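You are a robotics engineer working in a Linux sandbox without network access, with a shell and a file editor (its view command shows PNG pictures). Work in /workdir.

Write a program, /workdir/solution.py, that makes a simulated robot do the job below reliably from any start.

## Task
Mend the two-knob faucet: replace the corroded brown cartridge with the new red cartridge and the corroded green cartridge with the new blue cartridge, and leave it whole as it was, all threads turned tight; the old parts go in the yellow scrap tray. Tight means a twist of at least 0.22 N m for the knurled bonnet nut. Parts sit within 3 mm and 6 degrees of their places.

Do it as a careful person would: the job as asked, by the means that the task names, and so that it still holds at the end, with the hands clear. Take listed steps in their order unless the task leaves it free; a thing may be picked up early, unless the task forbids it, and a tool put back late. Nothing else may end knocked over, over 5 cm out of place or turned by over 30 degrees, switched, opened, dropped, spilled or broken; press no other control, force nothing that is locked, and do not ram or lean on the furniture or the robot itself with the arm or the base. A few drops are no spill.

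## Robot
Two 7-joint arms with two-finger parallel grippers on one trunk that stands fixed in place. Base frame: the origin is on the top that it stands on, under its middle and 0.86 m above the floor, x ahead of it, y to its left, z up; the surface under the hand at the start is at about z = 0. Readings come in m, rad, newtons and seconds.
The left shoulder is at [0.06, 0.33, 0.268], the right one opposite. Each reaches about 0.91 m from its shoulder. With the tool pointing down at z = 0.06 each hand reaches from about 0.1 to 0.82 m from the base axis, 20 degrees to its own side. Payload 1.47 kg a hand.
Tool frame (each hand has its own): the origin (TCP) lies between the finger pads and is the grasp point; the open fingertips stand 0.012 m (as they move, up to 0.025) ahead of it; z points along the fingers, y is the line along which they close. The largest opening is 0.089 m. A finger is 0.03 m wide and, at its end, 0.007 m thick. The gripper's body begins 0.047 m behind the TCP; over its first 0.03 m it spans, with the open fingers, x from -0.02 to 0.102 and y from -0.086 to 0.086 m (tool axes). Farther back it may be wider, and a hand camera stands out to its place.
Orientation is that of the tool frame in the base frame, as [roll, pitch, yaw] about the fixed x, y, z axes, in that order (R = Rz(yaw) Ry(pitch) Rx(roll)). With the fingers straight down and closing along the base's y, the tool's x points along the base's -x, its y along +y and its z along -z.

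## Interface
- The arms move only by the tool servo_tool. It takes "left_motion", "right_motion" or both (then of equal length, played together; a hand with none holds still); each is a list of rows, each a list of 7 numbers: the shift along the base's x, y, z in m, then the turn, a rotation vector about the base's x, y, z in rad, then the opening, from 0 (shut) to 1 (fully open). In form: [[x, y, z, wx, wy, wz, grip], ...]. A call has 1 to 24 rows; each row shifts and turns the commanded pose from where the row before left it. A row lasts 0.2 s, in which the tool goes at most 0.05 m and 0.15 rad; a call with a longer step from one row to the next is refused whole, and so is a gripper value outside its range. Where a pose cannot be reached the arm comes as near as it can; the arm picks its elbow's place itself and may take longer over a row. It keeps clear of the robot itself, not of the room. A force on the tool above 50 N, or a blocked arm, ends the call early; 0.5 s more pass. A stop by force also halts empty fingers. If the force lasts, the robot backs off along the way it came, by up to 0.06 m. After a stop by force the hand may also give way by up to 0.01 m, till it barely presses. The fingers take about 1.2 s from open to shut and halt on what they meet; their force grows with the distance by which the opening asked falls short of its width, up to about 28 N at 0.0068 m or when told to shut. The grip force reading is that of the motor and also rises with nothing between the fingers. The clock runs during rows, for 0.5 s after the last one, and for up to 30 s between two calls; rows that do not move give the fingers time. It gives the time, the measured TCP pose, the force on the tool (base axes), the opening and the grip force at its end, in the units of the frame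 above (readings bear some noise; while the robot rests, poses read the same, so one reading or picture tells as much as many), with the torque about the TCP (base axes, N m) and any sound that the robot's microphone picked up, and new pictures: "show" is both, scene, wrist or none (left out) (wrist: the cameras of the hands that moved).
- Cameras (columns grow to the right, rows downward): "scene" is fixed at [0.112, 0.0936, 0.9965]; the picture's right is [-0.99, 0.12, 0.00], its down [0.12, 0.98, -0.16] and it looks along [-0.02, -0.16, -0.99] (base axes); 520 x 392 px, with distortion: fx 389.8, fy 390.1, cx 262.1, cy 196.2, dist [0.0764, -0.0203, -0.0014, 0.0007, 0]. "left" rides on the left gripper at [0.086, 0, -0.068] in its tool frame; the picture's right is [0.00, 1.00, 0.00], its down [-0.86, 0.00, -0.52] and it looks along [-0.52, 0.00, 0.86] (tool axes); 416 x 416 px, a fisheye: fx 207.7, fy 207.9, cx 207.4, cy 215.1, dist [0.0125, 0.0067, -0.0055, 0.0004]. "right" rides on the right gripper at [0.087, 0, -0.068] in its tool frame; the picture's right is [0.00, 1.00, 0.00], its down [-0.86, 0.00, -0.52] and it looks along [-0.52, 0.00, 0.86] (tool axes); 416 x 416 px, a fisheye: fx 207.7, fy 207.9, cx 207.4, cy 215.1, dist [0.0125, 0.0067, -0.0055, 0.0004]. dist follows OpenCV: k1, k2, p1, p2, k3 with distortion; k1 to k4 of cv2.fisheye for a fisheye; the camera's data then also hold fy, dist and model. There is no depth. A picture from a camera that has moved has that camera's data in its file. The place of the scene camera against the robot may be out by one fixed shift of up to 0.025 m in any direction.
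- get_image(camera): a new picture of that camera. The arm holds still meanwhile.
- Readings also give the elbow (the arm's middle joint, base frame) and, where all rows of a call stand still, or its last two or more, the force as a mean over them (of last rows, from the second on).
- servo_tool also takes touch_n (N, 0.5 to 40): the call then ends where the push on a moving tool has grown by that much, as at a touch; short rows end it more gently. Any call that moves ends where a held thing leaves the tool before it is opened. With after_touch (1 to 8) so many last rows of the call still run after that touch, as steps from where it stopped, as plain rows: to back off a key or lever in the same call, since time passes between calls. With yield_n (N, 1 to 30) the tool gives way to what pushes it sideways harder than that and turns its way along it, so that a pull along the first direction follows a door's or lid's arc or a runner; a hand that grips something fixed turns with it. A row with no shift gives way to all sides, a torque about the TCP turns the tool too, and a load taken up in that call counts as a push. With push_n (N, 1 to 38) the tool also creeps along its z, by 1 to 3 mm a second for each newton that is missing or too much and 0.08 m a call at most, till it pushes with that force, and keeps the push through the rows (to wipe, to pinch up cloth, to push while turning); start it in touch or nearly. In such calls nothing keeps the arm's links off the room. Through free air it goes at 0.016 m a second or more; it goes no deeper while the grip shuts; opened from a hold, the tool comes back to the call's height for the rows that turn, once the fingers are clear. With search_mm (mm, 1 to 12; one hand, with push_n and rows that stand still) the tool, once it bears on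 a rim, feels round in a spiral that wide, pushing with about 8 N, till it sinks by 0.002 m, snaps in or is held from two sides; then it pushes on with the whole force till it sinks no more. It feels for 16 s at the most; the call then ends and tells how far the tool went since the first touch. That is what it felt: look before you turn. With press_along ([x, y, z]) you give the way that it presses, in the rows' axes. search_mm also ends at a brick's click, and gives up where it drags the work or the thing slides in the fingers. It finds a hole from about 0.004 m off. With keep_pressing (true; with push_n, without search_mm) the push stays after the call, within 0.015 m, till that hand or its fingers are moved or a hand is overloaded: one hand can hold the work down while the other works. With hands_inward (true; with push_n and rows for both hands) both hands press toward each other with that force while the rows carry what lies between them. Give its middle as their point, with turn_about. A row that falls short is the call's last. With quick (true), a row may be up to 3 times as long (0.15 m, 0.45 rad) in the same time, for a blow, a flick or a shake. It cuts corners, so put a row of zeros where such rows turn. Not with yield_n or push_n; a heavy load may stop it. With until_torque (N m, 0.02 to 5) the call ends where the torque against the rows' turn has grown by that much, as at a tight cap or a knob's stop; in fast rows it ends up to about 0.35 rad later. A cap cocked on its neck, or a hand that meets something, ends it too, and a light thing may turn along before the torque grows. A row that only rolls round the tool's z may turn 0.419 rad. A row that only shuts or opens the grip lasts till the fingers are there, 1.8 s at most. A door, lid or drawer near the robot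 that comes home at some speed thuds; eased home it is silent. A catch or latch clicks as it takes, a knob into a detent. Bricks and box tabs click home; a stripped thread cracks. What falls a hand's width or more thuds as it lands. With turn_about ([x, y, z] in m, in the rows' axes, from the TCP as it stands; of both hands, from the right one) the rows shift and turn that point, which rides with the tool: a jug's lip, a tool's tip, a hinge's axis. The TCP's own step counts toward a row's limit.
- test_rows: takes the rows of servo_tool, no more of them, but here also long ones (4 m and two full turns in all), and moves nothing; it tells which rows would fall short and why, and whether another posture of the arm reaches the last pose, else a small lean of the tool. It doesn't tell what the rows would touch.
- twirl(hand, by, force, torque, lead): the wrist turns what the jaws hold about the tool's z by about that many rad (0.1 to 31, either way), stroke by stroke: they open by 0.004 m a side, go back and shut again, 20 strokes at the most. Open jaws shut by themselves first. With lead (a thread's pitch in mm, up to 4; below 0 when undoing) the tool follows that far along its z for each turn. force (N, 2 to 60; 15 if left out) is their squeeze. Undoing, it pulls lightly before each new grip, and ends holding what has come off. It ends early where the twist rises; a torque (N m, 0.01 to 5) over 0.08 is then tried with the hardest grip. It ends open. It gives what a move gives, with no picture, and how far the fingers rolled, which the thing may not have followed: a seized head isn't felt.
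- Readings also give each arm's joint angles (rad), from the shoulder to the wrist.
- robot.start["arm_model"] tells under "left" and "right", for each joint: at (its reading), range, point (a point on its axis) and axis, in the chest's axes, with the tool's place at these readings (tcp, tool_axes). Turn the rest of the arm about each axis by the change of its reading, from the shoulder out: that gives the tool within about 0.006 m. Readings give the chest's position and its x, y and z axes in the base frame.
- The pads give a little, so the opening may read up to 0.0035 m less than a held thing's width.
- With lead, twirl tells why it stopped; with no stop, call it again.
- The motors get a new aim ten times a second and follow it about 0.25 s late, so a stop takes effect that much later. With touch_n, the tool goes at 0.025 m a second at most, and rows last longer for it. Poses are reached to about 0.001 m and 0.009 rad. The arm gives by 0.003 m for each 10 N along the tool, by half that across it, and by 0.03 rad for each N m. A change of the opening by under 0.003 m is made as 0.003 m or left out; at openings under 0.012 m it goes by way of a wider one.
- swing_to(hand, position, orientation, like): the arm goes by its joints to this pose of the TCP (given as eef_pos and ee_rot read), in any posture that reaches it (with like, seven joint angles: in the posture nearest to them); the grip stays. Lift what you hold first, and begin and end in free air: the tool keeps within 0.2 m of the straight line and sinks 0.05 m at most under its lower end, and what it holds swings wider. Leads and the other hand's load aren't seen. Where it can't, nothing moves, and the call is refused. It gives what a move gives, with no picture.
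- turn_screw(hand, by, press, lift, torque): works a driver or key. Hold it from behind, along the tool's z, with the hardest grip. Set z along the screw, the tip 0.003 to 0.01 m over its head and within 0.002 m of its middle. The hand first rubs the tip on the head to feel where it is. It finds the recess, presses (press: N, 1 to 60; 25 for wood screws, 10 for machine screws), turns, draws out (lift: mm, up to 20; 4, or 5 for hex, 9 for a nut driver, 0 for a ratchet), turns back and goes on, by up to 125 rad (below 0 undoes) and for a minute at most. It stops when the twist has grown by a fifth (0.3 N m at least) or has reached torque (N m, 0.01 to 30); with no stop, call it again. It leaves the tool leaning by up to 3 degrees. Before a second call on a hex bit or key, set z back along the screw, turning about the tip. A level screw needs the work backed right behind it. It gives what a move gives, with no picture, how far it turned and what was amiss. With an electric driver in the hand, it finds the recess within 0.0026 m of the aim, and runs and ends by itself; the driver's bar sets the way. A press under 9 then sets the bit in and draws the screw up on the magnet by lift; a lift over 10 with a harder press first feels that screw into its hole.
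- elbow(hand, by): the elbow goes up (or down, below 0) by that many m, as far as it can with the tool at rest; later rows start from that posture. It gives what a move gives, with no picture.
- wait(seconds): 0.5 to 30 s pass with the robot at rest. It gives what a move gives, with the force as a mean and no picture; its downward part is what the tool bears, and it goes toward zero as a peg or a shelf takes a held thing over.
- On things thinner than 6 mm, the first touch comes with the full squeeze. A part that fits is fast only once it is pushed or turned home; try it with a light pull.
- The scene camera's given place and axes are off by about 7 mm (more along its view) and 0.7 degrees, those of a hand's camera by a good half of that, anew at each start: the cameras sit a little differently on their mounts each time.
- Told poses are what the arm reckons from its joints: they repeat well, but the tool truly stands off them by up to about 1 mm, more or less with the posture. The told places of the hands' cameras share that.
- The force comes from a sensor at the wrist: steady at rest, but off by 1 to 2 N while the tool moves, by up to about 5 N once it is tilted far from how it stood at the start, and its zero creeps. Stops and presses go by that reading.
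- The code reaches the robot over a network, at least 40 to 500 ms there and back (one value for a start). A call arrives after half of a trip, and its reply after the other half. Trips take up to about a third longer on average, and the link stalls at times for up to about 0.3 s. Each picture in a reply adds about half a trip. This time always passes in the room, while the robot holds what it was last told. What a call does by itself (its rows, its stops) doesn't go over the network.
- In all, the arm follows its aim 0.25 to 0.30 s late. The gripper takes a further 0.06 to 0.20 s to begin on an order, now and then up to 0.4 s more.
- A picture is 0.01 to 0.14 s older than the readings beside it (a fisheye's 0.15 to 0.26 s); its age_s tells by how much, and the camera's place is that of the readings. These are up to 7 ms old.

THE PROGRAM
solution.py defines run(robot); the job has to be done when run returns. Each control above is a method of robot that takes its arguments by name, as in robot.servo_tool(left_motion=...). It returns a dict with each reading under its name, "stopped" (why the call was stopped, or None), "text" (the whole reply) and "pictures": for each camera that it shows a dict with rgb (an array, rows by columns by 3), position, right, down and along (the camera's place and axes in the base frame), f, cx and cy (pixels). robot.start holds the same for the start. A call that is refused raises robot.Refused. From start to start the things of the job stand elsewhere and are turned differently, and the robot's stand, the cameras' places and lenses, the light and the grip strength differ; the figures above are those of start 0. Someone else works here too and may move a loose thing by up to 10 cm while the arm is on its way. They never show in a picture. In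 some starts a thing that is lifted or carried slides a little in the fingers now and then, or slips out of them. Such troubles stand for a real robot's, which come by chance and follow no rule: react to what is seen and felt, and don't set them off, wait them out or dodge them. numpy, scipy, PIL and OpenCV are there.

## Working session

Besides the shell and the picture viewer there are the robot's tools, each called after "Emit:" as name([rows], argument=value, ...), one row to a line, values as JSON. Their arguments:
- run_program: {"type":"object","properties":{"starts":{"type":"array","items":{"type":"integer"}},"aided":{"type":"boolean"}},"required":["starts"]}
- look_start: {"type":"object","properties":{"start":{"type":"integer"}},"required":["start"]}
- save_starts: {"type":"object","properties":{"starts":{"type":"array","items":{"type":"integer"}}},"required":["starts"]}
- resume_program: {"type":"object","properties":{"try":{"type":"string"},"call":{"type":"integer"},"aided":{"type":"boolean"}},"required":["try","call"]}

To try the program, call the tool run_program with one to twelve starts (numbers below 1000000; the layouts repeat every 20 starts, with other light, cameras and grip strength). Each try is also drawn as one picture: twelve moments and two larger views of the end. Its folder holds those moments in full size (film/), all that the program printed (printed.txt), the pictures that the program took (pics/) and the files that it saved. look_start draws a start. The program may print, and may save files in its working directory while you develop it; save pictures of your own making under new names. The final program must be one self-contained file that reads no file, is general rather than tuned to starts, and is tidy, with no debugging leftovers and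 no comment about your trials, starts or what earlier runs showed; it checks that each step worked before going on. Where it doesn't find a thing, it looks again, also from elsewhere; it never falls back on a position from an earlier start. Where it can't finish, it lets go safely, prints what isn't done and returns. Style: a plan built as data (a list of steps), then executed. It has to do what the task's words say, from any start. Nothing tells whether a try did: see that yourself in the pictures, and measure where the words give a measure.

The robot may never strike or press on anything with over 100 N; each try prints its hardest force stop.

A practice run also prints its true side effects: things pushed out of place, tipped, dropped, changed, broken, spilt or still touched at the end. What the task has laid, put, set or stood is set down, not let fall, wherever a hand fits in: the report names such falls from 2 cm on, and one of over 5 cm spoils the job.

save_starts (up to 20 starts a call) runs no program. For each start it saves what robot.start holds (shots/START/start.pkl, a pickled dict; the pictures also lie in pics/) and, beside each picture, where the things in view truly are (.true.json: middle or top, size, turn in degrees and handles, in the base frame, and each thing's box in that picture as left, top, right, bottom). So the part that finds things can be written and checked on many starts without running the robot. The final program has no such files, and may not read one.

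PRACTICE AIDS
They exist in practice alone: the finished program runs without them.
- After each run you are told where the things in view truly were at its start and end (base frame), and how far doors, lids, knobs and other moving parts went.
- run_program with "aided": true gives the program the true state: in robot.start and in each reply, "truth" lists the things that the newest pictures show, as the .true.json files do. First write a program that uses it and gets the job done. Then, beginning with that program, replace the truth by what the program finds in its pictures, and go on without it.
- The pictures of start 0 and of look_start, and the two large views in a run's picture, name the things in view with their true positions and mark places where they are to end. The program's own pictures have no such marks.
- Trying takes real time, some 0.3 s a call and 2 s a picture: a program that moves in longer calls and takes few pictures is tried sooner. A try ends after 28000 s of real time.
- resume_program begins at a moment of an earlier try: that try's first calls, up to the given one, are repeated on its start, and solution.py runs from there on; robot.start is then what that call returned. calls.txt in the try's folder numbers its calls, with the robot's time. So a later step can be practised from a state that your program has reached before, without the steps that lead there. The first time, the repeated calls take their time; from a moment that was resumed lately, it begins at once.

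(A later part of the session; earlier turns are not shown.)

Emit:
run_program(starts=[6,0,14,7], aided=true)

```text
start 6: the program ran to its end; ended at 1352 s after 788 calls; force stops 0; side effects: none; picture: runs/021_start6/film.png
truly, at the start (base frame, m): new red cartridge middle [0.266, -0.179, 0.042], turned 45.0 degrees; new blue cartridge middle [0.342, -0.227, 0.042], turned -171.0 degrees; chrome spout cover middle [0.301, -0.03, 0.096], turned -90.0 degrees; red faucet knob middle [0.335, 0.021, 0.106], turned -90.0 degrees; blue faucet knob middle [0.335, -0.081, 0.106], turned -90.0 degrees; scrap top [0.345, 0.178, 0.016], turned -90.0 degrees; brush washer key middle [0.46, -0.17, 0.038], slid to -0.0 (shut 0.0, open 0.003); brush washer middle [0.513, -0.19, 0.073], turned -90.0 degrees; toothbrush dock plug middle [0.726, -0.29, 0.192], turned -90.0 degrees; faucet body middle [0.335, -0.03, 0.045], turned -90.0 degrees; water flosser plug middle [0.726, -0.35, 0.192], turned -90.0 degrees; shaker start key middle [0.46, 0.015, 0.035], slid to -0.0 (shut 0.0, open 0.003); shaker cradle middle [0.505, -0.002, 0.049], turned to -0.0 degrees (shut 0.0, open 8.0); flosser wand middle [0.471, -0.54, 0.126], turned -90.0 degrees; yellow scrap tray middle [0.345, 0.178, 0.023], turned -90.0 degrees; flosser switch middle [0.492, -0.485, 0.038], turned to -0.0 degrees (shut 0.0, open 50.0)
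truly, at the end (base frame, m): new blue cartridge middle [0.336, -0.078, 0.082], turned -173.0 degrees; chrome spout cover middle [0.301, -0.027, 0.096], turned -91.0 degrees; red faucet knob middle [0.336, 0.024, 0.106], turned -90.0 degrees; blue faucet knob middle [0.335, -0.078, 0.106], turned -90.0 degrees; corroded brown cartridge middle [0.355, 0.154, 0.046], turned -60.0 degrees; corroded green cartridge middle [0.355, 0.207, 0.046], turned -59.0 degrees; scrap top [0.344, 0.181, 0.016], turned -90.0 degrees; flosser wand middle [0.471, -0.54, 0.126], turned -90.0 degrees; nail lamp timer key middle [0.498, 0.388, 0.086], slid to -0.0 (shut 0.0, open 0.003); beaker middle [0.26, -0.52, 0.043], turned 0.0 degrees; gel nail swatch middle [0.272, 0.43, 0.004], turned 0.0 degrees; gel nail swatch middle [0.272, 0.37, 0.004], turned 0.0 degrees; flosser switch middle [0.492, -0.485, 0.038], turned to -0.0 degrees (shut 0.0, open 50.0); gel nail swatch middle [0.272, 0.31, 0.004], turned 0.0 degrees; nail lamp middle [0.483, 0.36, 0.042], turned -90.0 degrees; wax pot middle [0.55, 0.574, 0.089], turned -90.0 degrees
truly, parts that move: brush washer key slides from 0 (shut) to 3 (open) mm: -0 at the start, -0 to -0 on the way, -0 at the end; shaker start key slides from 0 (shut) to 3 (open) mm: -0 at the start, -0 to -0 on the way, -0 at the end; shaker cradle turns from 0 (shut) to 8 (open) degrees: -0 at the start, -0 to -0 on the way, -0 at the end; flosser switch turns from 0 (shut) to 50 (open) degrees: -0 at the start, -0 to -0 on the way, -0 at the end; nail lamp timer key slides from 0 (shut) to 3 (open) mm: -0 at the start, -0 to -0 on the way, -0 at the end; charger switch turns from 0 (shut) to 50 (open) degrees: -0 at the start, -0 to -0 on the way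, -0 at the end; wax warmer lid turns from 0 (shut) to 105 (open) degrees: -0 at the start, -0 to -0 on the way, -0 at the end; wax warmer dial turns from 0 (shut) to 200 (open) degrees: 0 at the start, 0 to 0 on the way, 0 at the end
insert red cartridge: the red cartridge does not sit home
fit_knob blue knob: the blue knob does not go onto its seat
The faucet is mended.

start 0: the program ran to its end; ended at 259 s after 336 calls; force stops 0; side effects: none; picture: runs/021_start0/film.png
truly, at the start (base frame, m): new red cartridge middle [0.096, -0.238, 0.01], turned -89.0 degrees; new blue cartridge middle [0.134, -0.143, 0.03], turned 150.0 degrees; chrome spout cover middle [0.251, 0.02, 0.096], turned -90.0 degrees; red faucet knob middle [0.285, 0.071, 0.106], turned -90.0 degrees; blue faucet knob middle [0.285, -0.031, 0.106], turned -90.0 degrees; scrap top [0.295, 0.228, 0.016], turned -90.0 degrees; yellow scrap tray middle [0.295, 0.228, 0.023], turned -90.0 degrees; shaker start key middle [0.41, 0.065, 0.035], slid to -0.0 (shut 0.0, open 0.003); shaker cradle middle [0.455, 0.048, 0.049], turned to -0.0 degrees (shut 0.0, open 8.0); faucet body middle [0.285, 0.02, 0.045], turned -90.0 degrees; brush washer key middle [0.41, -0.12, 0.038], slid to -0.0 (shut 0.0, open 0.003); battery charger middle [0.493, 0.2, 0.024], turned -90.0 degrees; rechargeable battery middle [0.486, 0.004, 0.058], turned 0.0 degrees; brush washer plug middle [0.676, 0.16, 0.192], turned -90.0 degrees; battery charger plug middle [0.676, 0.22, 0.192], turned -90.0 degrees; polish shaker middle [0.448, 0.04, 0.03], turned -90.0 degrees
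truly, at the end (base frame, m): new red cartridge middle [0.096, -0.238, 0.01], turned -89.0 degrees; new blue cartridge middle [0.134, -0.143, 0.03], turned 150.0 degrees; chrome spout cover middle [0.251, 0.02, 0.096], turned -90.0 degrees; red faucet knob middle [0.285, 0.071, 0.106], turned -90.0 degrees; blue faucet knob middle [0.285, -0.031, 0.106], turned -90.0 degrees; scrap top [0.295, 0.228, 0.016], turned -90.0 degrees; flosser wand middle [0.421, -0.49, 0.126], turned -90.0 degrees; flosser switch middle [0.442, -0.435, 0.038], turned to -0.0 degrees (shut 0.0, open 50.0); beaker middle [0.21, -0.47, 0.043], turned 0.0 degrees; nail lamp middle [0.433, 0.41, 0.042], turned -90.0 degrees; water flosser middle [0.501, -0.46, 0.088], turned -90.0 degrees; gel nail swatch middle [0.222, 0.42, 0.004], turned 0.0 degrees; gel nail swatch middle [0.222, 0.36, 0.004], turned 0.0 degrees; yellow scrap tray middle [0.295, 0.228, 0.023], turned -90.0 degrees; flosser hose middle [0.532, -0.542, 0.023]; charger switch middle [0.465, 0.24, 0.027], turned to -0.0 degrees (shut 0.0, open 50.0)
truly, parts that move: shaker start key slides from 0 (shut) to 3 (open) mm: -0 at the start, -0 to -0 on the way, -0 at the end; shaker cradle turns from 0 (shut) to 8 (open) degrees: -0 at the start, -0 to -0 on the way, -0 at the end; brush washer key slides from 0 (shut) to 3 (open) mm: -0 at the start, -0 to -0 on the way, -0 at the end; flosser switch turns from 0 (shut) to 50 (open) degrees: -0 at the start, -0 to -0 on the way, -0 at the end; nail lamp timer key slides from 0 (shut) to 3 (open) mm: -0 at the start, -0 to -0 on the way, -0 at the end; wax warmer lid turns from 0 (shut) to 105 (open) degrees: -0 at the start, -0 to -0 on the way, -0 at the end; charger switch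 turns from 0 (shut) to 50 (open) degrees: -0 at the start, -0 to -0 on the way, -0 at the end
stand_up red cartridge: the left hand did not get through: out of reach
stand_up red cartridge: no hand finds a way there
stand_up red cartridge: no hand finds a way there
stand_up red cartridge: no hand finds a way there
stand_up red cartridge: no hand finds a way there
Not done: stand_up red cartridge; stand_up blue cartridge; take_off blue knob; take_off red knob; take_off cover; take_off red nut; scrap brown cartridge; insert red cartridge; screw_on red nut; take_off blue nut; scrap green cartridge; insert blue cartridge; screw_on blue nut; fit_cover cover; fit_knob red knob; fit_knob blue knob; inspect

start 14: the program ran to its end; ended at 1008 s after 665 calls; force stops 0; side effects: none; picture: runs/021_start14/film.png
truly, at the start (base frame, m): new red cartridge middle [0.341, -0.051, 0.042], turned 24.0 degrees; new blue cartridge middle [0.279, -0.176, 0.042], turned -36.0 degrees; chrome spout cover middle [0.251, -0.03, 0.096], turned -90.0 degrees; red faucet knob middle [0.285, 0.021, 0.106], turned -90.0 degrees; blue faucet knob middle [0.285, -0.081, 0.106], turned -90.0 degrees; scrap top [0.172, -0.018, 0.016], turned 9.0 degrees; toothbrush dock plug middle [0.676, -0.29, 0.192], turned -90.0 degrees; water flosser plug middle [0.676, -0.35, 0.192], turned -90.0 degrees; flosser wand middle [0.421, -0.54, 0.126], turned -90.0 degrees; brush washer middle [0.463, -0.19, 0.073], turned -90.0 degrees; brush washer key middle [0.41, -0.17, 0.038], slid to -0.0 (shut 0.0, open 0.003); toothbrush dock middle [0.54, -0.35, 0.021], turned -90.0 degrees; flosser switch middle [0.442, -0.485, 0.038], turned to -0.0 degrees (shut 0.0, open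 50.0); toothbrush dock cord middle [0.647, -0.309, 0.06]; water flosser middle [0.501, -0.51, 0.088], turned -90.0 degrees; water flosser cord middle [0.635, -0.41, 0.048]
truly, at the end (base frame, m): new red cartridge middle [0.231, -0.145, 0.042], turned -118.0 degrees; new blue cartridge middle [0.279, -0.158, 0.042], turned -34.0 degrees; chrome spout cover middle [0.243, -0.307, 0.052], turned -180.0 degrees; knurled bonnet nut middle [0.309, 0.13, 0.021], turned -126.0 degrees; knurled bonnet nut middle [0.283, -0.063, 0.075], turned -89.0 degrees; red faucet knob middle [0.303, -0.244, 0.028], turned -119.0 degrees; blue faucet knob middle [0.243, 0.155, 0.028], turned -149.0 degrees; corroded brown cartridge middle [0.192, 0.014, 0.046], turned -88.0 degrees; corroded green cartridge middle [0.283, -0.063, 0.082], turned -89.0 degrees; scrap top [0.168, -0.002, 0.016], turned 10.0 degrees; faucet body middle [0.282, -0.012, 0.045], turned -89.0 degrees; faucet repair board middle [0.242, -0.012, 0.02], turned -89.0 degrees; yellow scrap tray middle [0.168, -0.002, 0.023], turned 10.0 degrees; brush washer key middle [0.41, -0.17, 0.038], slid to -0.0 (shut 0.0, open 0.003); flosser wand middle [0.421, -0.54, 0.126], turned -90.0 degrees; brush washer middle [0.463, -0.19, 0.073], turned -90.0 degrees
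truly, parts that move: brush washer key slides from 0 (shut) to 3 (open) mm: -0 at the start, -0 to -0 on the way, -0 at the end; flosser switch turns from 0 (shut) to 50 (open) degrees: -0 at the start, -0 to -0 on the way, -0 at the end; shaker cradle turns from 0 (shut) to 8 (open) degrees: -0 at the start, -0 to -0 on the way, -0 at the end; shaker start key slides from 0 (shut) to 3 (open) mm: -0 at the start, -0 to -0 on the way, -0 at the end; nail lamp timer key slides from 0 (shut) to 3 (open) mm: -0 at the start, -0 to -0 on the way, -0 at the end; wax warmer lid turns from 0 (shut) to 105 (open) degrees: -0 at the start, -0 to -0 on the way, -0 at the end; wax warmer dial turns from 0 (shut) to 200 (open) degrees: 0 at the start, 0 to 0 on the way, 0 at the end; charger switch turns from 0 (shut) to 50 (open) degrees: -0 at the start, -0 to -0 on the way, -0 at the end
insert red cartridge: the red cartridge does not sit home
insert red cartridge: the red cartridge does not sit home
insert red cartridge: the red cartridge does not sit home
insert red cartridge: the red cartridge does not sit home
insert red cartridge: the red cartridge does not sit home
Not done: insert red cartridge; screw_on red nut; take_off blue nut; scrap green cartridge; insert blue cartridge; screw_on blue nut; fit_cover cover; fit_knob red knob; fit_knob blue knob; inspect

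start 7: the program ran to its end; ended at 1575 s after 1039 calls; force stops 0; side effects: none; picture: runs/021_start7/film.png
truly, at the start (base frame, m): new red cartridge middle [0.1, -0.076, 0.01], turned 86.0 degrees; new blue cartridge middle [0.372, -0.193, 0.026], turned 107.0 degrees; chrome spout cover middle [0.251, -0.08, 0.096], turned -90.0 degrees; red faucet knob middle [0.285, -0.029, 0.106], turned -90.0 degrees; blue faucet knob middle [0.285, -0.131, 0.106], turned -90.0 degrees; scrap top [0.295, 0.128, 0.016], turned -90.0 degrees; brush washer key middle [0.41, -0.22, 0.038], slid to -0.0 (shut 0.0, open 0.003); brush washer middle [0.463, -0.24, 0.073], turned -90.0 degrees; toothbrush dock plug middle [0.676, -0.34, 0.192], turned -90.0 degrees; water flosser plug middle [0.676, -0.4, 0.192], turned -90.0 degrees; shaker cradle middle [0.455, -0.052, 0.049], turned to -0.0 degrees (shut 0.0, open 8.0); rechargeable battery middle [0.486, -0.096, 0.058], turned 0.0 degrees; shaker start key middle [0.41, -0.035, 0.035], slid to -0.0 (shut 0.0, open 0.003); brush washer plug middle [0.676, 0.06, 0.192], turned -90.0 degrees; charger switch middle [0.465, 0.14, 0.027], turned to -0.0 degrees (shut 0.0, open 50.0); battery charger plug middle [0.676, 0.12, 0.192], turned -90.0 degrees
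truly, at the end (base frame, m): chrome spout cover middle [0.25, -0.082, 0.096], turned -91.0 degrees; red faucet knob middle [0.285, -0.031, 0.106], turned -89.0 degrees; blue faucet knob middle [0.285, -0.133, 0.106], turned -89.0 degrees; corroded brown cartridge middle [0.306, 0.098, 0.046], turned -91.0 degrees; corroded green cartridge middle [0.284, 0.154, 0.046], turned -89.0 degrees; scrap top [0.295, 0.126, 0.016], turned -90.0 degrees; nail lamp timer key middle [0.448, 0.338, 0.086], slid to -0.0 (shut 0.0, open 0.003); flosser wand middle [0.421, -0.59, 0.126], turned -90.0 degrees; wax pot middle [0.5, 0.524, 0.089], turned -90.0 degrees; flosser switch middle [0.442, -0.535, 0.038], turned to -0.0 degrees (shut 0.0, open 50.0); beaker middle [0.21, -0.57, 0.043], turned 0.0 degrees; gel nail swatch middle [0.222, 0.38, 0.004], turned 0.0 degrees; nail lamp middle [0.433, 0.31, 0.042], turned -90.0 degrees; wax warmer middle [0.497, 0.54, 0.057], turned -90.0 degrees; water flosser middle [0.501, -0.56, 0.088], turned -90.0 degrees; gel nail swatch middle [0.222, 0.32, 0.004], turned 0.0 degrees
truly, parts that move: brush washer key slides from 0 (shut) to 3 (open) mm: -0 at the start, -0 to -0 on the way, -0 at the end; shaker cradle turns from 0 (shut) to 8 (open) degrees: -0 at the start, -0 to -0 on the way, -0 at the end; shaker start key slides from 0 (shut) to 3 (open) mm: -0 at the start, -0 to -0 on the way, -0 at the end; charger switch turns from 0 (shut) to 50 (open) degrees: -0 at the start, -0 to -0 on the way, -0 at the end; flosser switch turns from 0 (shut) to 50 (open) degrees: -0 at the start, -0 to -0 on the way, -0 at the end; nail lamp timer key slides from 0 (shut) to 3 (open) mm: -0 at the start, -0 to -0 on the way, -0 at the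 end; wax warmer lid turns from 0 (shut) to 105 (open) degrees: -0 at the start, -0 to -0 on the way, -0 at the end; wax warmer dial turns from 0 (shut) to 200 (open) degrees: 0 at the start, 0 to 0 on the way, 0 at the end
stand_up red cartridge: the jaws did not close on the red cartridge
insert red cartridge: the red cartridge does not sit home
insert red cartridge: the red cartridge does not sit home
insert red cartridge: the red cartridge does not sit home
The faucet is mended.
```

```bash
cd /workdir && dev/L 021_start6 "===== ('take_off', 'blue knob" | sed -n '28,300p' | sed -e 's/ j7 [-0-9.]* / /; s/Tz -\?0.0[0-2]\? //' | cut -c1-150
```

```text
   #171 l t257 6 {'push_n': 25, 'keep_pressing': True, 'press_along': [0, 0, -1]} [0.3334 0.0169 0.1505] F [-10.7, 6.2, 24.8] Tz 0.05 g 0.0 
   #172 r t259 1 [0.3349 -0.0797 0.1183] F [-0.3, -0.6, 0.3] g 0.0404 
   #173 r t263 14 [0.3349 -0.0799 0.1522] F [-0.6, -0.5, -0.4] g 0.0404 ['heard: pop']
   #174 l t265 5 [0.333 0.1664 0.2407] F [-0.1, 0.0, -0.6] g 0.0 
  > park blue knob
     #176 l t271 24 [0.3315 0.4177 0.2971] F [-0.3, 0.1, -0.2] g 0.0 
     #177 l t272 3 [0.3309 0.4391 0.3006] F [-0.3, 0.3, -0.2] g 0.0 
     #179 r t278 24 [0.2744 0.0189 0.1572] F [-0.3, -0.2, -0.6] g 0.0404 
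     #180 r t282 17 [0.2335 0.0879 0.0654] F [-0.2, -0.9, 0.0] g 0.0404 
    > set_down right bench
       #181 r t283 1 [0.2336 0.088 0.0606] F [-0.3, -0.4, -0.4] g 0.0404 
       #182 r t285 1 {'touch_n': 2.5} [0.2342 0.088 0.0406] F [-0.2, -1.3, 0.8] g 0.0404 TOUCH 
       #183 r t287 1 [0.2342 0.0881 0.0406] F [-0.1, -0.6, 0.3] g 0.056 
       #184 r t288 3 [0.2337 0.0876 0.0855] F [-0.3, -0.5, 0.2] g 0.056 
    > confirm right blue knob
       view 35 
    < confirm (True, 'q 0.62', '[0.235 0.092 0.028] tilt 0 ERR [1.7 5. 0.] tt 0 ty -150.0')
===== ('take_off', 'red knob') calls 186 t 289.7 real 19:03:17
> take_off red knob
  > sight_faucet 
     #188 r t293 7 [0.3543 0.0295 0.1904] F [-0.4, -0.5, -0.1] g 0.056 
     view 36 
     #192 r t297 5 [0.3541 -0.0902 0.1902] F [-0.4, -0.4, 0.0] g 0.056 
     view 37 
  < sight_faucet [0.3359 -0.03 0. ] yaw 0.001 ERR [0.9 0.] ty -90.0
  > hold_board right
     #196 r t305 24 [0.343 -0.0853 0.1737] F [-0.2, -0.7, 0.3] g 0.022 
     #197 r t309 14 [0.3365 -0.0828 0.1539] F [-0.4, -0.5, 0.1] Tz -0.03 g 0.022 
     #198 r t310 1 [0.3361 -0.083 0.1249] F [-0.2, -0.5, 0.3] g 0.022 
   #200 l t316 24 [0.3354 0.0516 0.1777] F [-0.2, 0.5, -0.3] g 0.056 
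   #201 l t318 3 [0.3361 0.0191 0.1633] F [-0.2, 0.3, -0.2] g 0.056 
  > confirm left red knob
     view 38 
  < confirm (True, 'q 0.74', '[0.337 0.02 0.106] tilt 0 ERR [2.5 -1.1 0.] tt 0 ty -90.0')
  > lower_around left red knob 
     #204 l t321 1 [0.3369 0.018 0.163] F [-0.1, 0.5, -0.2] g 0.056 
     #205 l t322 1 [0.3379 0.0196 0.163] F [-0.3, 0.5, -0.3] g 0.056 
     #206 l t323 1 [0.3381 0.0199 0.1631] F [-0.2, 0.2, -0.3] g 0.056 
     #207 l t326 1 {'touch_n': 5} [0.3375 0.0201 0.1179] F [-0.4, 0.2, -0.5] g 0.056 
   #208 r t327 1 {'touch_n': 3} [0.3367 -0.0832 0.1187] F [-0.4, -1.0, 1.3] Tz -0.04 g 0.022 TOUCH 
   #209 r t330 6 {'push_n': 25, 'keep_pressing': True, 'press_along': [0, 0, -1]} [0.3391 -0.0825 0.1181] F [-3.2, -3.1, 23.5] Tz -0.05 g 0.0204 
   #210 l t332 1 [0.3361 0.02 0.1181] F [-7.2, 2.2, 3.9] Tz 0.05 g 0.0404 
   #211 l t336 14 [0.338 0.0201 0.1521] F [-0.2, 0.4, -1.0] g 0.0404 ['heard: pop']
   #212 r t338 5 [0.3366 -0.2329 0.2072] F [-0.2, -0.3, 0.4] g 0.022 
  > park red knob
     #214 r t344 24 [0.3296 -0.424 0.295] F [-0.3, -0.3, -0.1] g 0.022 
     #215 r t345 3 [0.3293 -0.4403 0.3003] F [-0.1, -0.5, 0.0] g 0.022 
     #217 l t351 24 [0.2514 -0.0839 0.1254] F [-0.5, 0.4, -0.9] g 0.0404 
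     #218 l t353 7 [0.2307 -0.1088 0.0646] F [-0.2, 0.4, -0.8] g 0.0404 
    > set_down left bench
       #219 l t354 1 [0.2313 -0.1084 0.0602] F [-0.2, 0.5, -0.6] g 0.0404 
       #220 l t356 1 {'touch_n': 2.5} [0.2319 -0.108 0.0401] F [-0.4, 0.4, -0.1] g 0.0404 TOUCH 
       #221 l t358 1 [0.2319 -0.1092 0.0398] F [-0.4, 0.3, -0.4] g 0.056 
       #222 l t359 3 [0.2317 -0.1086 0.085] F [-0.2, 0.3, -0.5] g 0.056 
    > confirm left red knob
       view 39 
    < confirm (True, 'q 0.75', '[0.23 -0.11 0.028] tilt 0 ERR [-0.7 -1.4 0.] tt 0 ty 60.0')
===== ('take_off', 'cover') calls 224 t 360.5 real 19:04:48
> take_off cover
  > take_hold cover
     #226 l t364 11 [0.3235 -0.03 0.1799] F [-0.2, 0.3, -0.3] g 0.0452 
    > lower_around left cover 
       #227 l t365 1 [0.3234 -0.03 0.1798] F [-0.3, 0.4, -0.3] g 0.0452 
       #228 l t367 1 [0.3245 -0.0303 0.1806] F [-0.5, 0.3, -0.3] g 0.0452 
       #229 l t368 1 [0.3233 -0.0298 0.1795] F [-0.2, 0.1, -0.1] g 0.0452 
       #230 l t370 1 {'touch_n': 5} [0.3236 -0.03 0.1341] F [-0.3, 0.4, -0.1] g 0.0452 
       #231 l t371 1 [0.3233 -0.0301 0.1353] F [-0.3, 0.3, -0.2] g 0.0452 
       #232 l t372 1 [0.3245 -0.0302 0.1353] F [-0.3, 0.3, -0.2] g 0.0452 
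     #233 l t374 1 [0.3245 -0.0299 0.1353] F [0.7, 0.4, 0.3] g 0.0208 
   #234 l t376 7 [0.3239 -0.0293 0.2151] F [-0.4, 0.2, -2.8] g 0.0208 
  > park cover
     #236 l t379 8 [0.1245 -0.0994 0.1164] F [-0.3, 0.3, -2.3] g 0.0208 
    > set_down left bench
       #237 l t380 1 [0.1252 -0.0994 0.1109] F [-0.3, 0.3, -2.6] g 0.0208 
       #238 l t382 1 {'touch_n': 2.5} [0.1248 -0.0996 0.0913] F [-0.4, 0.2, -2.5] g 0.0208 TOUCH 
       #239 l t384 1 [0.1248 -0.0997 0.0914] F [-0.3, 0.0, -0.3] g 0.0456 
       #240 l t385 3 [0.1253 -0.0996 0.1361] F [-0.2, 0.2, -0.2] g 0.0456 
    > confirm left cover
       view 40 
    < confirm (True, 'q 0.33', '[0.104 -0.1 0.052] tilt 0 ERR [2.3 -0.1 -0.] tt 0 ty -90.0')
===== ('take_off', 'red nut') calls 242 t 386.6 real 19:05:19
> take_off red nut
  > sight_faucet 
     #244 l t390 9 [0.3562 0.0307 0.19 ] F [-0.6, 0.1, -0.2] g 0.0456 
     view 41 
     #248 l t394 5 [0.3557 -0.0902 0.1896] F [-0.2, 0.4, -0.3] g 0.0456 
     view 42 
  < sight_faucet [0.3372 -0.0305 0. ] yaw 0.004 ERR [2.2 -0.5] ty -90.0
  > take_hold red nut
     #252 l t398 5 [0.3366 0.0203 0.1377] F [-0.3, 0.0, -0.1] g 0.0524 
    > lower_around left red nut 
       #253 l t399 1 [0.3374 0.0203 0.1375] F [-0.4, 0.1, -0.4] g 0.0524 
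       #254 l t402 2 {'touch_n': 5} [0.3369 0.0211 0.0926] F [-0.3, 0.3, -0.4] g 0.0524 
       #255 l t403 1 [0.3374 0.0198 0.0926] F [-0.3, 0.1, -0.4] g 0.0524 
       #256 l t404 1 [0.3366 0.0207 0.0924] F [-0.4, 0.2, -0.4] g 0.0524 
     #257 l t406 1 [0.3365 0.0212 0.0924] F [-2.4, 3.5, 1.2] Tz 0.04 g 0.0376 
  > regrip left red nut 
     #258 l t408 1 [0.3365 0.0212 0.0924] F [-0.3, 0.1, -0.3] g 0.0516 
     #259 l t409 1 [0.3365 0.0201 0.0912] F [-0.4, 0.2, -0.1] g 0.0516 
     #260 l t410 3 [0.3371 0.0203 0.0913] F [-0.4, 0.0, -0.4] g 0.0516 
     #261 l t412 1 [0.3365 0.0197 0.0912] F [-0.8, -2.8, -0.3] g 0.036 
   #262 l t415 13 [0.3355 0.0194 0.0921] F [-3.2, -0.6, -0.3] Tz -0.03 g 0.036 
   #263 l t416 1 [0.3356 0.0198 0.0924] F [-0.7, -3.0, -7.6] g 0.036 
  > regrip left red nut 
     #264 l t418 1 [0.3356 0.0199 0.0921] F [-0.4, 0.0, -0.5] g 0.052 
     #265 l t419 1 [0.3371 0.0208 0.0921] F [-0.5, 0.1, -0.4] g 0.052 
     #266 l t423 12 [0.3376 0.0203 0.0924] F [-0.7, 0.2, -0.3] g 0.052 
     #267 l t424 1 [0.3362 0.0209 0.0912] F [-0.3, 0.1, -0.3] g 0.052 
     #268 l t425 1 [0.3366 0.0204 0.0924] F [-0.4, -0.1, -0.2] g 0.052 
     #269 l t426 1 [0.3375 0.0209 0.0923] F [0.9, 2.3, -0.2] g 0.0376 
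   #270 l t430 13 [0.3363 0.0204 0.0934] F [-3.0, 1.6, 1.1] Tz -0.04 g 0.0376 
   #271 l t431 1 [0.3361 0.0205 0.0935] F [1.3, -2.4, -8.4] g 0.0376 
  > regrip left red nut 
     #272 l t433 1 [0.3362 0.0205 0.0934] F [-0.3, 0.2, -0.6] g 0.0516 
     #273 l t434 1 [0.3372 0.0203 0.0933] F [-0.4, 0.2, -0.3] g 0.0516 
     #274 l t438 14 [0.3372 0.0206 0.0932] F [-0.3, 0.0, -0.6] g 0.0516 
     #275 l t439 1 [0.3372 0.0209 0.0932] F [-0.7, 2.7, 1.4] g 0.0368 
   #276 l t443 13 [0.3366 0.0204 0.0942] F [-2.7, 1.3, 0.5] Tz -0.04 g 0.0368 
   #277 l t444 1 [0.3364 0.0204 0.0944] F [1.2, -2.6, -8.1] g 0.0368 
  > regrip left red nut 
     #278 l t446 1 [0.3364 0.0204 0.0943] F [0.0, 0.2, -0.4] g 0.052 
     #279 l t447 1 [0.3373 0.0203 0.0942] F [-0.2, 0.1, -0.4] g 0.052 
     #280 l t450 13 [0.3372 0.0203 0.0939] F [-0.2, 0.1, -0.5] g 0.052 
     #281 l t451 1 [0.3372 0.0204 0.0948] F [-0.4, 0.1, -0.4] g 0.052 
     #282 l t453 1 [0.3372 0.0208 0.0948] F [1.0, 2.0, 0.2] g 0.0364 
   #283 l t456 13 [0.3365 0.0205 0.0958] F [-0.8, 0.3, 0.0] g 0.036 
   #284 l t458 1 [0.3367 0.0207 0.0985] F [-0.3, 0.4, -0.9] g 0.036 
   #285 l t459 5 [0.3364 0.0207 0.1493] F [-0.3, 0.2, -0.9] g 0.036 
  > park red nut
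     #287 l t462 8 [0.3596 -0.1709 0.063] F [-0.4, -0.1, -0.8] g 0.036 
    > set_down left bench
       #288 l t463 1 [0.36 -0.1705 0.0587] F [-0.3, 0.2, -0.5] g 0.036 
       #289 l t466 1 {'touch_n': 2.5} [0.3603 -0.1698 0.0369] F [-1.0, 0.8, 0.6] g 0.036 TOUCH 
       #290 l t467 1 [0.3594 -0.1707 0.0366] F [-0.3, 0.1, 0.0] g 0.052 
       #291 l t468 3 [0.3603 -0.1707 0.0824] F [-0.4, 0.1, -0.4] g 0.052 
    > confirm left red nut
       view 43 
    < confirm (True, 'q 0.62', '[0.361 -0.173 0.021] tilt 0 ERR [1.3 -4. -0.5] tt 0 ty -8.0')
===== ('scrap', 'brown cartridge') calls 293 t 469.7 real 19:07:35
> scrap brown cartridge
  > sight_faucet 
     #295 l t476 24 [0.3578 -0.0278 0.1621] F [-0.4, 0.1, 0.3] g 0.052 
     #296 l t479 10 [0.3568 0.028 0.1903] F [-0.3, 0.2, -0.1] g 0.052 
     view 44 
     #299 l t483 elbow 1 {'hand': 'left', 'by': 0.12016733645180627} [0.3568 0.0278 0.1901] F [-0.2, 0.2, -0.3] g 0.052 
     #301 l t485 5 [0.3567 -0.0924 0.1903] F [-0.3, 0.3, -0.1] g 0.052 
     view 45 
  < sight_faucet [0.3379 -0.0302 0. ] yaw -0.003 ERR [1.9 -0.2] ty -90.0
  > take_hold brown cartridge
     #305 l t489 5 [0.3381 0.0195 0.1526] F [-0.5, 0.0, -0.1] g 0.038 
    > lower_around left brown cartridge 
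       #306 l t490 1 [0.3381 0.0196 0.1525] F [-0.4, 0.3, -0.1] g 0.038 
       #307 l t492 1 [0.3381 0.0195 0.1525] F [-0.4, 0.3, 0.1] g 0.038 
       #308 l t493 1 [0.3382 0.0205 0.1515] F [-0.3, -0.1, 0.0] g 0.038 
       #309 l t495 1 {'touch_n': 5} [0.3375 0.0215 0.1063] F [-0.2, 0.2, 0.1] g 0.038 
       #310 l t496 1 [0.3378 0.0201 0.1074] F [-0.4, 0.1, -0.2] g 0.038 
       #311 l t498 1 [0.3385 0.0214 0.1074] F [-0.2, 0.2, -0.1] g 0.038 
     #312 l t499 1 [0.3385 0.0216 0.1074] F [-0.4, 1.2, 0.3] g 0.0148 
   #313 l t502 9 {'yield_n': 1.5} [0.3393 0.0186 0.1461] F [-0.3, 0.2, -0.3] g 0.0148 
  > pick brown cartridge
   #315 l t504 6 [0.3568 0.1524 0.1485] F [-0.3, 0.1, -0.5] g 0.0148 
  > confirm left tray
     view 46 HELD brown cartridge [0.357 0.152 0.123] tilt 0 ERR [1.6 1. -0.3] tt 0 ty -60.0
  < confirm (True, 'q 0.75', '[0.344 0.182 0.023] tilt 0 ERR [0.6 0.1 0.] tt 0 ty -90.0')
  > set_down left tray
     #318 l t507 2 [0.3559 0.1562 0.088] F [-0.6, 0.2, -0.4] g 0.0148 
     #319 l t509 1 {'touch_n': 2.5} [0.3554 0.1556 0.0712] F [-0.1, 0.5, 0.9] g 0.0148 TOUCH 
     #320 l t511 1 [0.3555 0.1566 0.0712] F [-0.4, 0.2, -0.2] g 0.0376 
     #321 l t512 3 [0.3559 0.1561 0.1166] F [-0.5, 0.2, -0.3] g 0.0376 
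===== ('insert', 'red cartridge') calls 321 t 512.3 real 19:08:23
> insert red cartridge
  > stand_up red cartridge
    > park red cartridge
  > bring red cartridge 
    > sight_faucet 
       #323 l t515 6 [0.3585 0.0301 0.1898] F [-0.4, 0.2, -0.2] g 0.0376 
       view 47 
       #327 l t518 5 [0.3582 -0.0902 0.1898] F [-0.5, 0.3, -0.1] g 0.0376 
       view 48 
    < sight_faucet [0.3365 -0.0271 0. ] yaw 0.007 ERR [2.5 -1.1] ty -89.0
    > pick red cartridge
       #331 l t523 6 [0.2664 -0.1778 0.1121] F [-0.4, 0.1, -0.1] g 0.0376 
      > confirm left red cartridge
         view 49 
      < confirm (True, 'q 0.71', '[0.269 -0.176 0.042] tilt 0 ERR [2.6 -1.1 -0.] tt 0 ty 45.0')
      > lower_around left red cartridge 
         #334 l t526 1 [0.2691 -0.1756 0.1123] F [-0.4, 0.1, -0.3] g 0.0376 
         #335 l t527 1 [0.2691 -0.1756 0.1121] F [-0.4, 0.2, -0.1] g 0.0376 
         #336 l t528 1 [0.268 -0.1764 0.1124] F [-0.4, 0.2, -0.2] g 0.0376 
         #337 l t530 1 {'touch_n': 5} [0.2682 -0.1761 0.0672] F [-0.5, 0.2, -0.1] g 0.0376 
         #338 l t532 1 [0.2684 -0.1761 0.0674] F [-0.5, 0.1, -0.1] g 0.0376 
       #339 l t533 1 [0.2683 -0.1762 0.0674] F [-0.5, 0.1, -0.1] g 0.0148 
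       #340 l t535 3 [0.2683 -0.1757 0.0884] F [-0.6, 0.2, -0.3] g 0.0148 
     #342 l t538 9 [0.3359 0.0237 0.1468] F [-0.6, 0.0, 0.0] g 0.0148 
  > feel_in left 
     #343 l t540 1 {'touch_n': 2.5} [0.3359 0.0238 0.1272] F [-0.3, 0.7, -3.7] g 0.0148 TOUCH 
     #344 l t550 3 {'push_n': 22, 'search_mm': 3} [0.3394 0.0269 0.1114] F [0.2, -0.5, -5.0] g 0.0148 it sank and bears again, or is held from two sid
   #345 l t552 1 [0.3394 0.0269 0.1113] F [-0.4, 0.3, -0.1] g 0.0376 
   #346 l t554 3 [0.3405 0.0269 0.159] F [-0.2, 0.1, -0.3] g 0.0376 
  > press red cartridge 
     #348 l t556 3 [0.3371 0.0241 0.1675] F [-0.3, 0.3, -0.3] g 0.0 
     #349 l t557 1 [0.3356 0.0233 0.1664] F [-0.2, 0.2, -0.2] g 0.0 
     #350 l t558 1 [0.3361 0.0244 0.1663] F [-0.3, 0.3, -0.1] g 0.0 
     #351 l t560 1 {'touch_n': 3} [0.3364 0.0244 0.1421] F [-0.1, 0.6, 0.5] g 0.0 TOUCH 
     #352 l t563 8 {'push_n': 25} [0.3363 0.0223 0.1412] F [-8.6, 7.5, 23.4] Tz -0.05 g 0.0 
     #353 l t564 1 [0.3364 0.0228 0.1412] F [-4.6, 1.6, 16.7] Tz -0.04 g 0.0 
     #354 l t565 1 {'touch_n': 3} [0.3368 0.0244 0.1412] F [-0.4, 0.6, 0.8] g 0.0 TOUCH 
     #355 l t566 1 [0.3354 0.0249 0.1653] F [-0.2, 0.0, -0.3] g 0.0 
  < press (0.0054, False)
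  > take_off red cartridge
    > sight_faucet 
       #357 l t568 3 [0.355 0.0345 0.1902] F [-0.2, 0.2, -0.4] g 0.0 
       view 50 
       #361 l t572 5 [0.3568 -0.0862 0.1899] F [-0.2, 0.2, 0.1] g 0.0 
       view 51 
    < sight_faucet [0.3365 -0.0262 0. ] yaw 0.000 ERR [1.5 -1.2] ty -90.0
    > take_hold red cartridge
       #365 l t576 5 [0.3356 0.0263 0.1524] F [-0.3, 0.2, -0.1] g 0.038 
      > lower_around left red cartridge 
         #366 l t577 1 [0.3356 0.0262 0.1523] F [-0.3, 0.1, 0.0] g 0.038 
         #367 l t578 1 [0.3366 0.0244 0.1524] F [-0.2, 0.4, -0.3] g 0.038 
         #368 l t580 1 [0.3368 0.0257 0.1511] F [-0.1, 0.2, -0.1] g 0.038 
         #369 l t582 1 {'touch_n': 5} [0.3362 0.0253 0.1067] F [0.1, 0.3, -0.7] g 0.038 
         #370 l t583 1 [0.3372 0.0252 0.1066] F [-0.1, 0.3, -0.3] g 0.038 
         #371 l t584 1 [0.3359 0.0245 0.1065] F [-0.2, 0.2, -0.1] g 0.038 
       #372 l t586 1 [0.3363 0.0251 0.108] F [-2.7, 4.7, 6.0] Tz -0.03 g 0.0148 
     #373 l t589 9 {'yield_n': 1.5} [0.3359 0.025 0.1435] F [-0.2, 0.1, -0.5] g 0.0148 
    > park red cartridge
       #375 l t593 14 [0.2527 0.0338 0.0927] F [0.0, 0.4, -0.2] g 0.0148 
      > set_down left bench
         #376 l t594 1 [0.2523 0.034 0.0882] F [0.1, 0.2, -0.4] g 0.0148 
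         #377 l t596 1 {'touch_n': 2.5} [0.2522 0.0331 0.0644] F [-0.6, 0.6, 0.7] g 0.0148 TOUCH 
         #378 l t597 1 [0.2526 0.0339 0.0641] F [-0.3, 0.3, -0.1] g 0.0376 
         #379 l t599 3 [0.2524 0.0335 0.1093] F [-0.1, 0.3, -0.2] g 0.0376 
      > confirm left red cartridge
         view 52 
      < confirm (True, 'q 0.70', '[0.252 0.031 0.042] tilt 0 ERR [-0.2 -0.5 0.] tt 0 ty 135.0')
   TROUBLE the red cartridge does not sit home
> back_off 
   #382 r t602 1 [0.3292 -0.4403 0.2999] F [-0.4, -0.9, -0.1] g 0.034 
   #383 l t603 1 [0.2523 0.0334 0.1093] F [0.0, 0.5, -0.4] g 0.0496 
   #384 l t605 3 [0.2523 0.0342 0.1603] F [-0.3, 0.4, 0.0] g 0.0496 
> insert red cartridge
  > stand_up red cartridge
    > park red cartridge
  > bring red cartridge 
    > sight_faucet 
       #386 r t607 3 [0.3292 -0.4403 0.2999] F [-0.3, -0.9, 0.0] g 0.034 
       #387 l t608 elbow 1 {'hand': 'left', 'by': 0.0637012377519629} [0.2528 0.0345 0.1598] F [-0.2, 0.2, -0.2] g 0.0496 
       #389 l t612 14 [0.3567 0.0339 0.19 ] F [-0.4, 0.3, -0.2] g 0.0496 
       view 53 
       #393 l t616 5 [0.3571 -0.0865 0.1903] F [-0.3, 0.5, -0.2] g 0.0496 
       view 54 
    < sight_faucet [0.3361 -0.027 0. ] yaw 0.006 ERR [2.1 -1.] ty -90.0
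    > pick red cartridge
       #397 l t621 6 [0.2514 0.0318 0.1127] F [-0.3, 0.3, -0.1] g 0.0376 
      > confirm left red cartridge
         view 55 
      < confirm (True, 'q 0.79', '[0.254 0.031 0.042] tilt 0 ERR [1.5 -0.8 0.] tt 0 ty 135.0')
      > lower_around left red cartridge 
         #400 l t623 1 [0.254 0.0313 0.1128] F [-0.4, 0.2, -0.2] g 0.0376 
         #401 l t624 1 [0.254 0.0315 0.1127] F [-0.2, 0.2, -0.1] g 0.0376 
         #402 l t626 1 [0.2527 0.0314 0.1117] F [-0.2, 0.2, -0.3] g 0.0376 
         #403 l t628 1 {'touch_n': 5} [0.2532 0.031 0.0677] F [-0.2, 0.3, 0.1] g 0.0376 
       #404 l t630 1 [0.253 0.031 0.0677] F [-0.1, 0.4, 0.1] g 0.0148 
       #405 l t631 3 [0.2525 0.0312 0.0873] F [-0.1, 0.3, -0.4] g 0.0148 
     #407 l t634 6 [0.3348 0.0241 0.147] F [-0.2, 0.3, -0.3] g 0.0148 
  > feel_in left 
     #408 l t635 1 [0.3345 0.0239 0.1468] F [-0.4, 0.2, -0.2] g 0.0148 
     #409 l t636 1 [0.3357 0.0238 0.1477] F [-0.3, 0.1, -0.4] g 0.0148 
     #410 l t638 1 {'touch_n': 2.5} [0.3348 0.0241 0.1269] F [-0.2, 0.4, -3.5] g 0.0148 TOUCH 
     #411 l t642 3 {'push_n': 22, 'search_mm': 3} [0.336 0.0241 0.1076] F [-1.2, 1.2, 0.0] g 0.0148 it sank and bears again, or is held from two sides
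   #412 l t643 1 [0.336 0.0241 0.1075] F [-0.2, 0.3, -0.1] g 0.0376 
```

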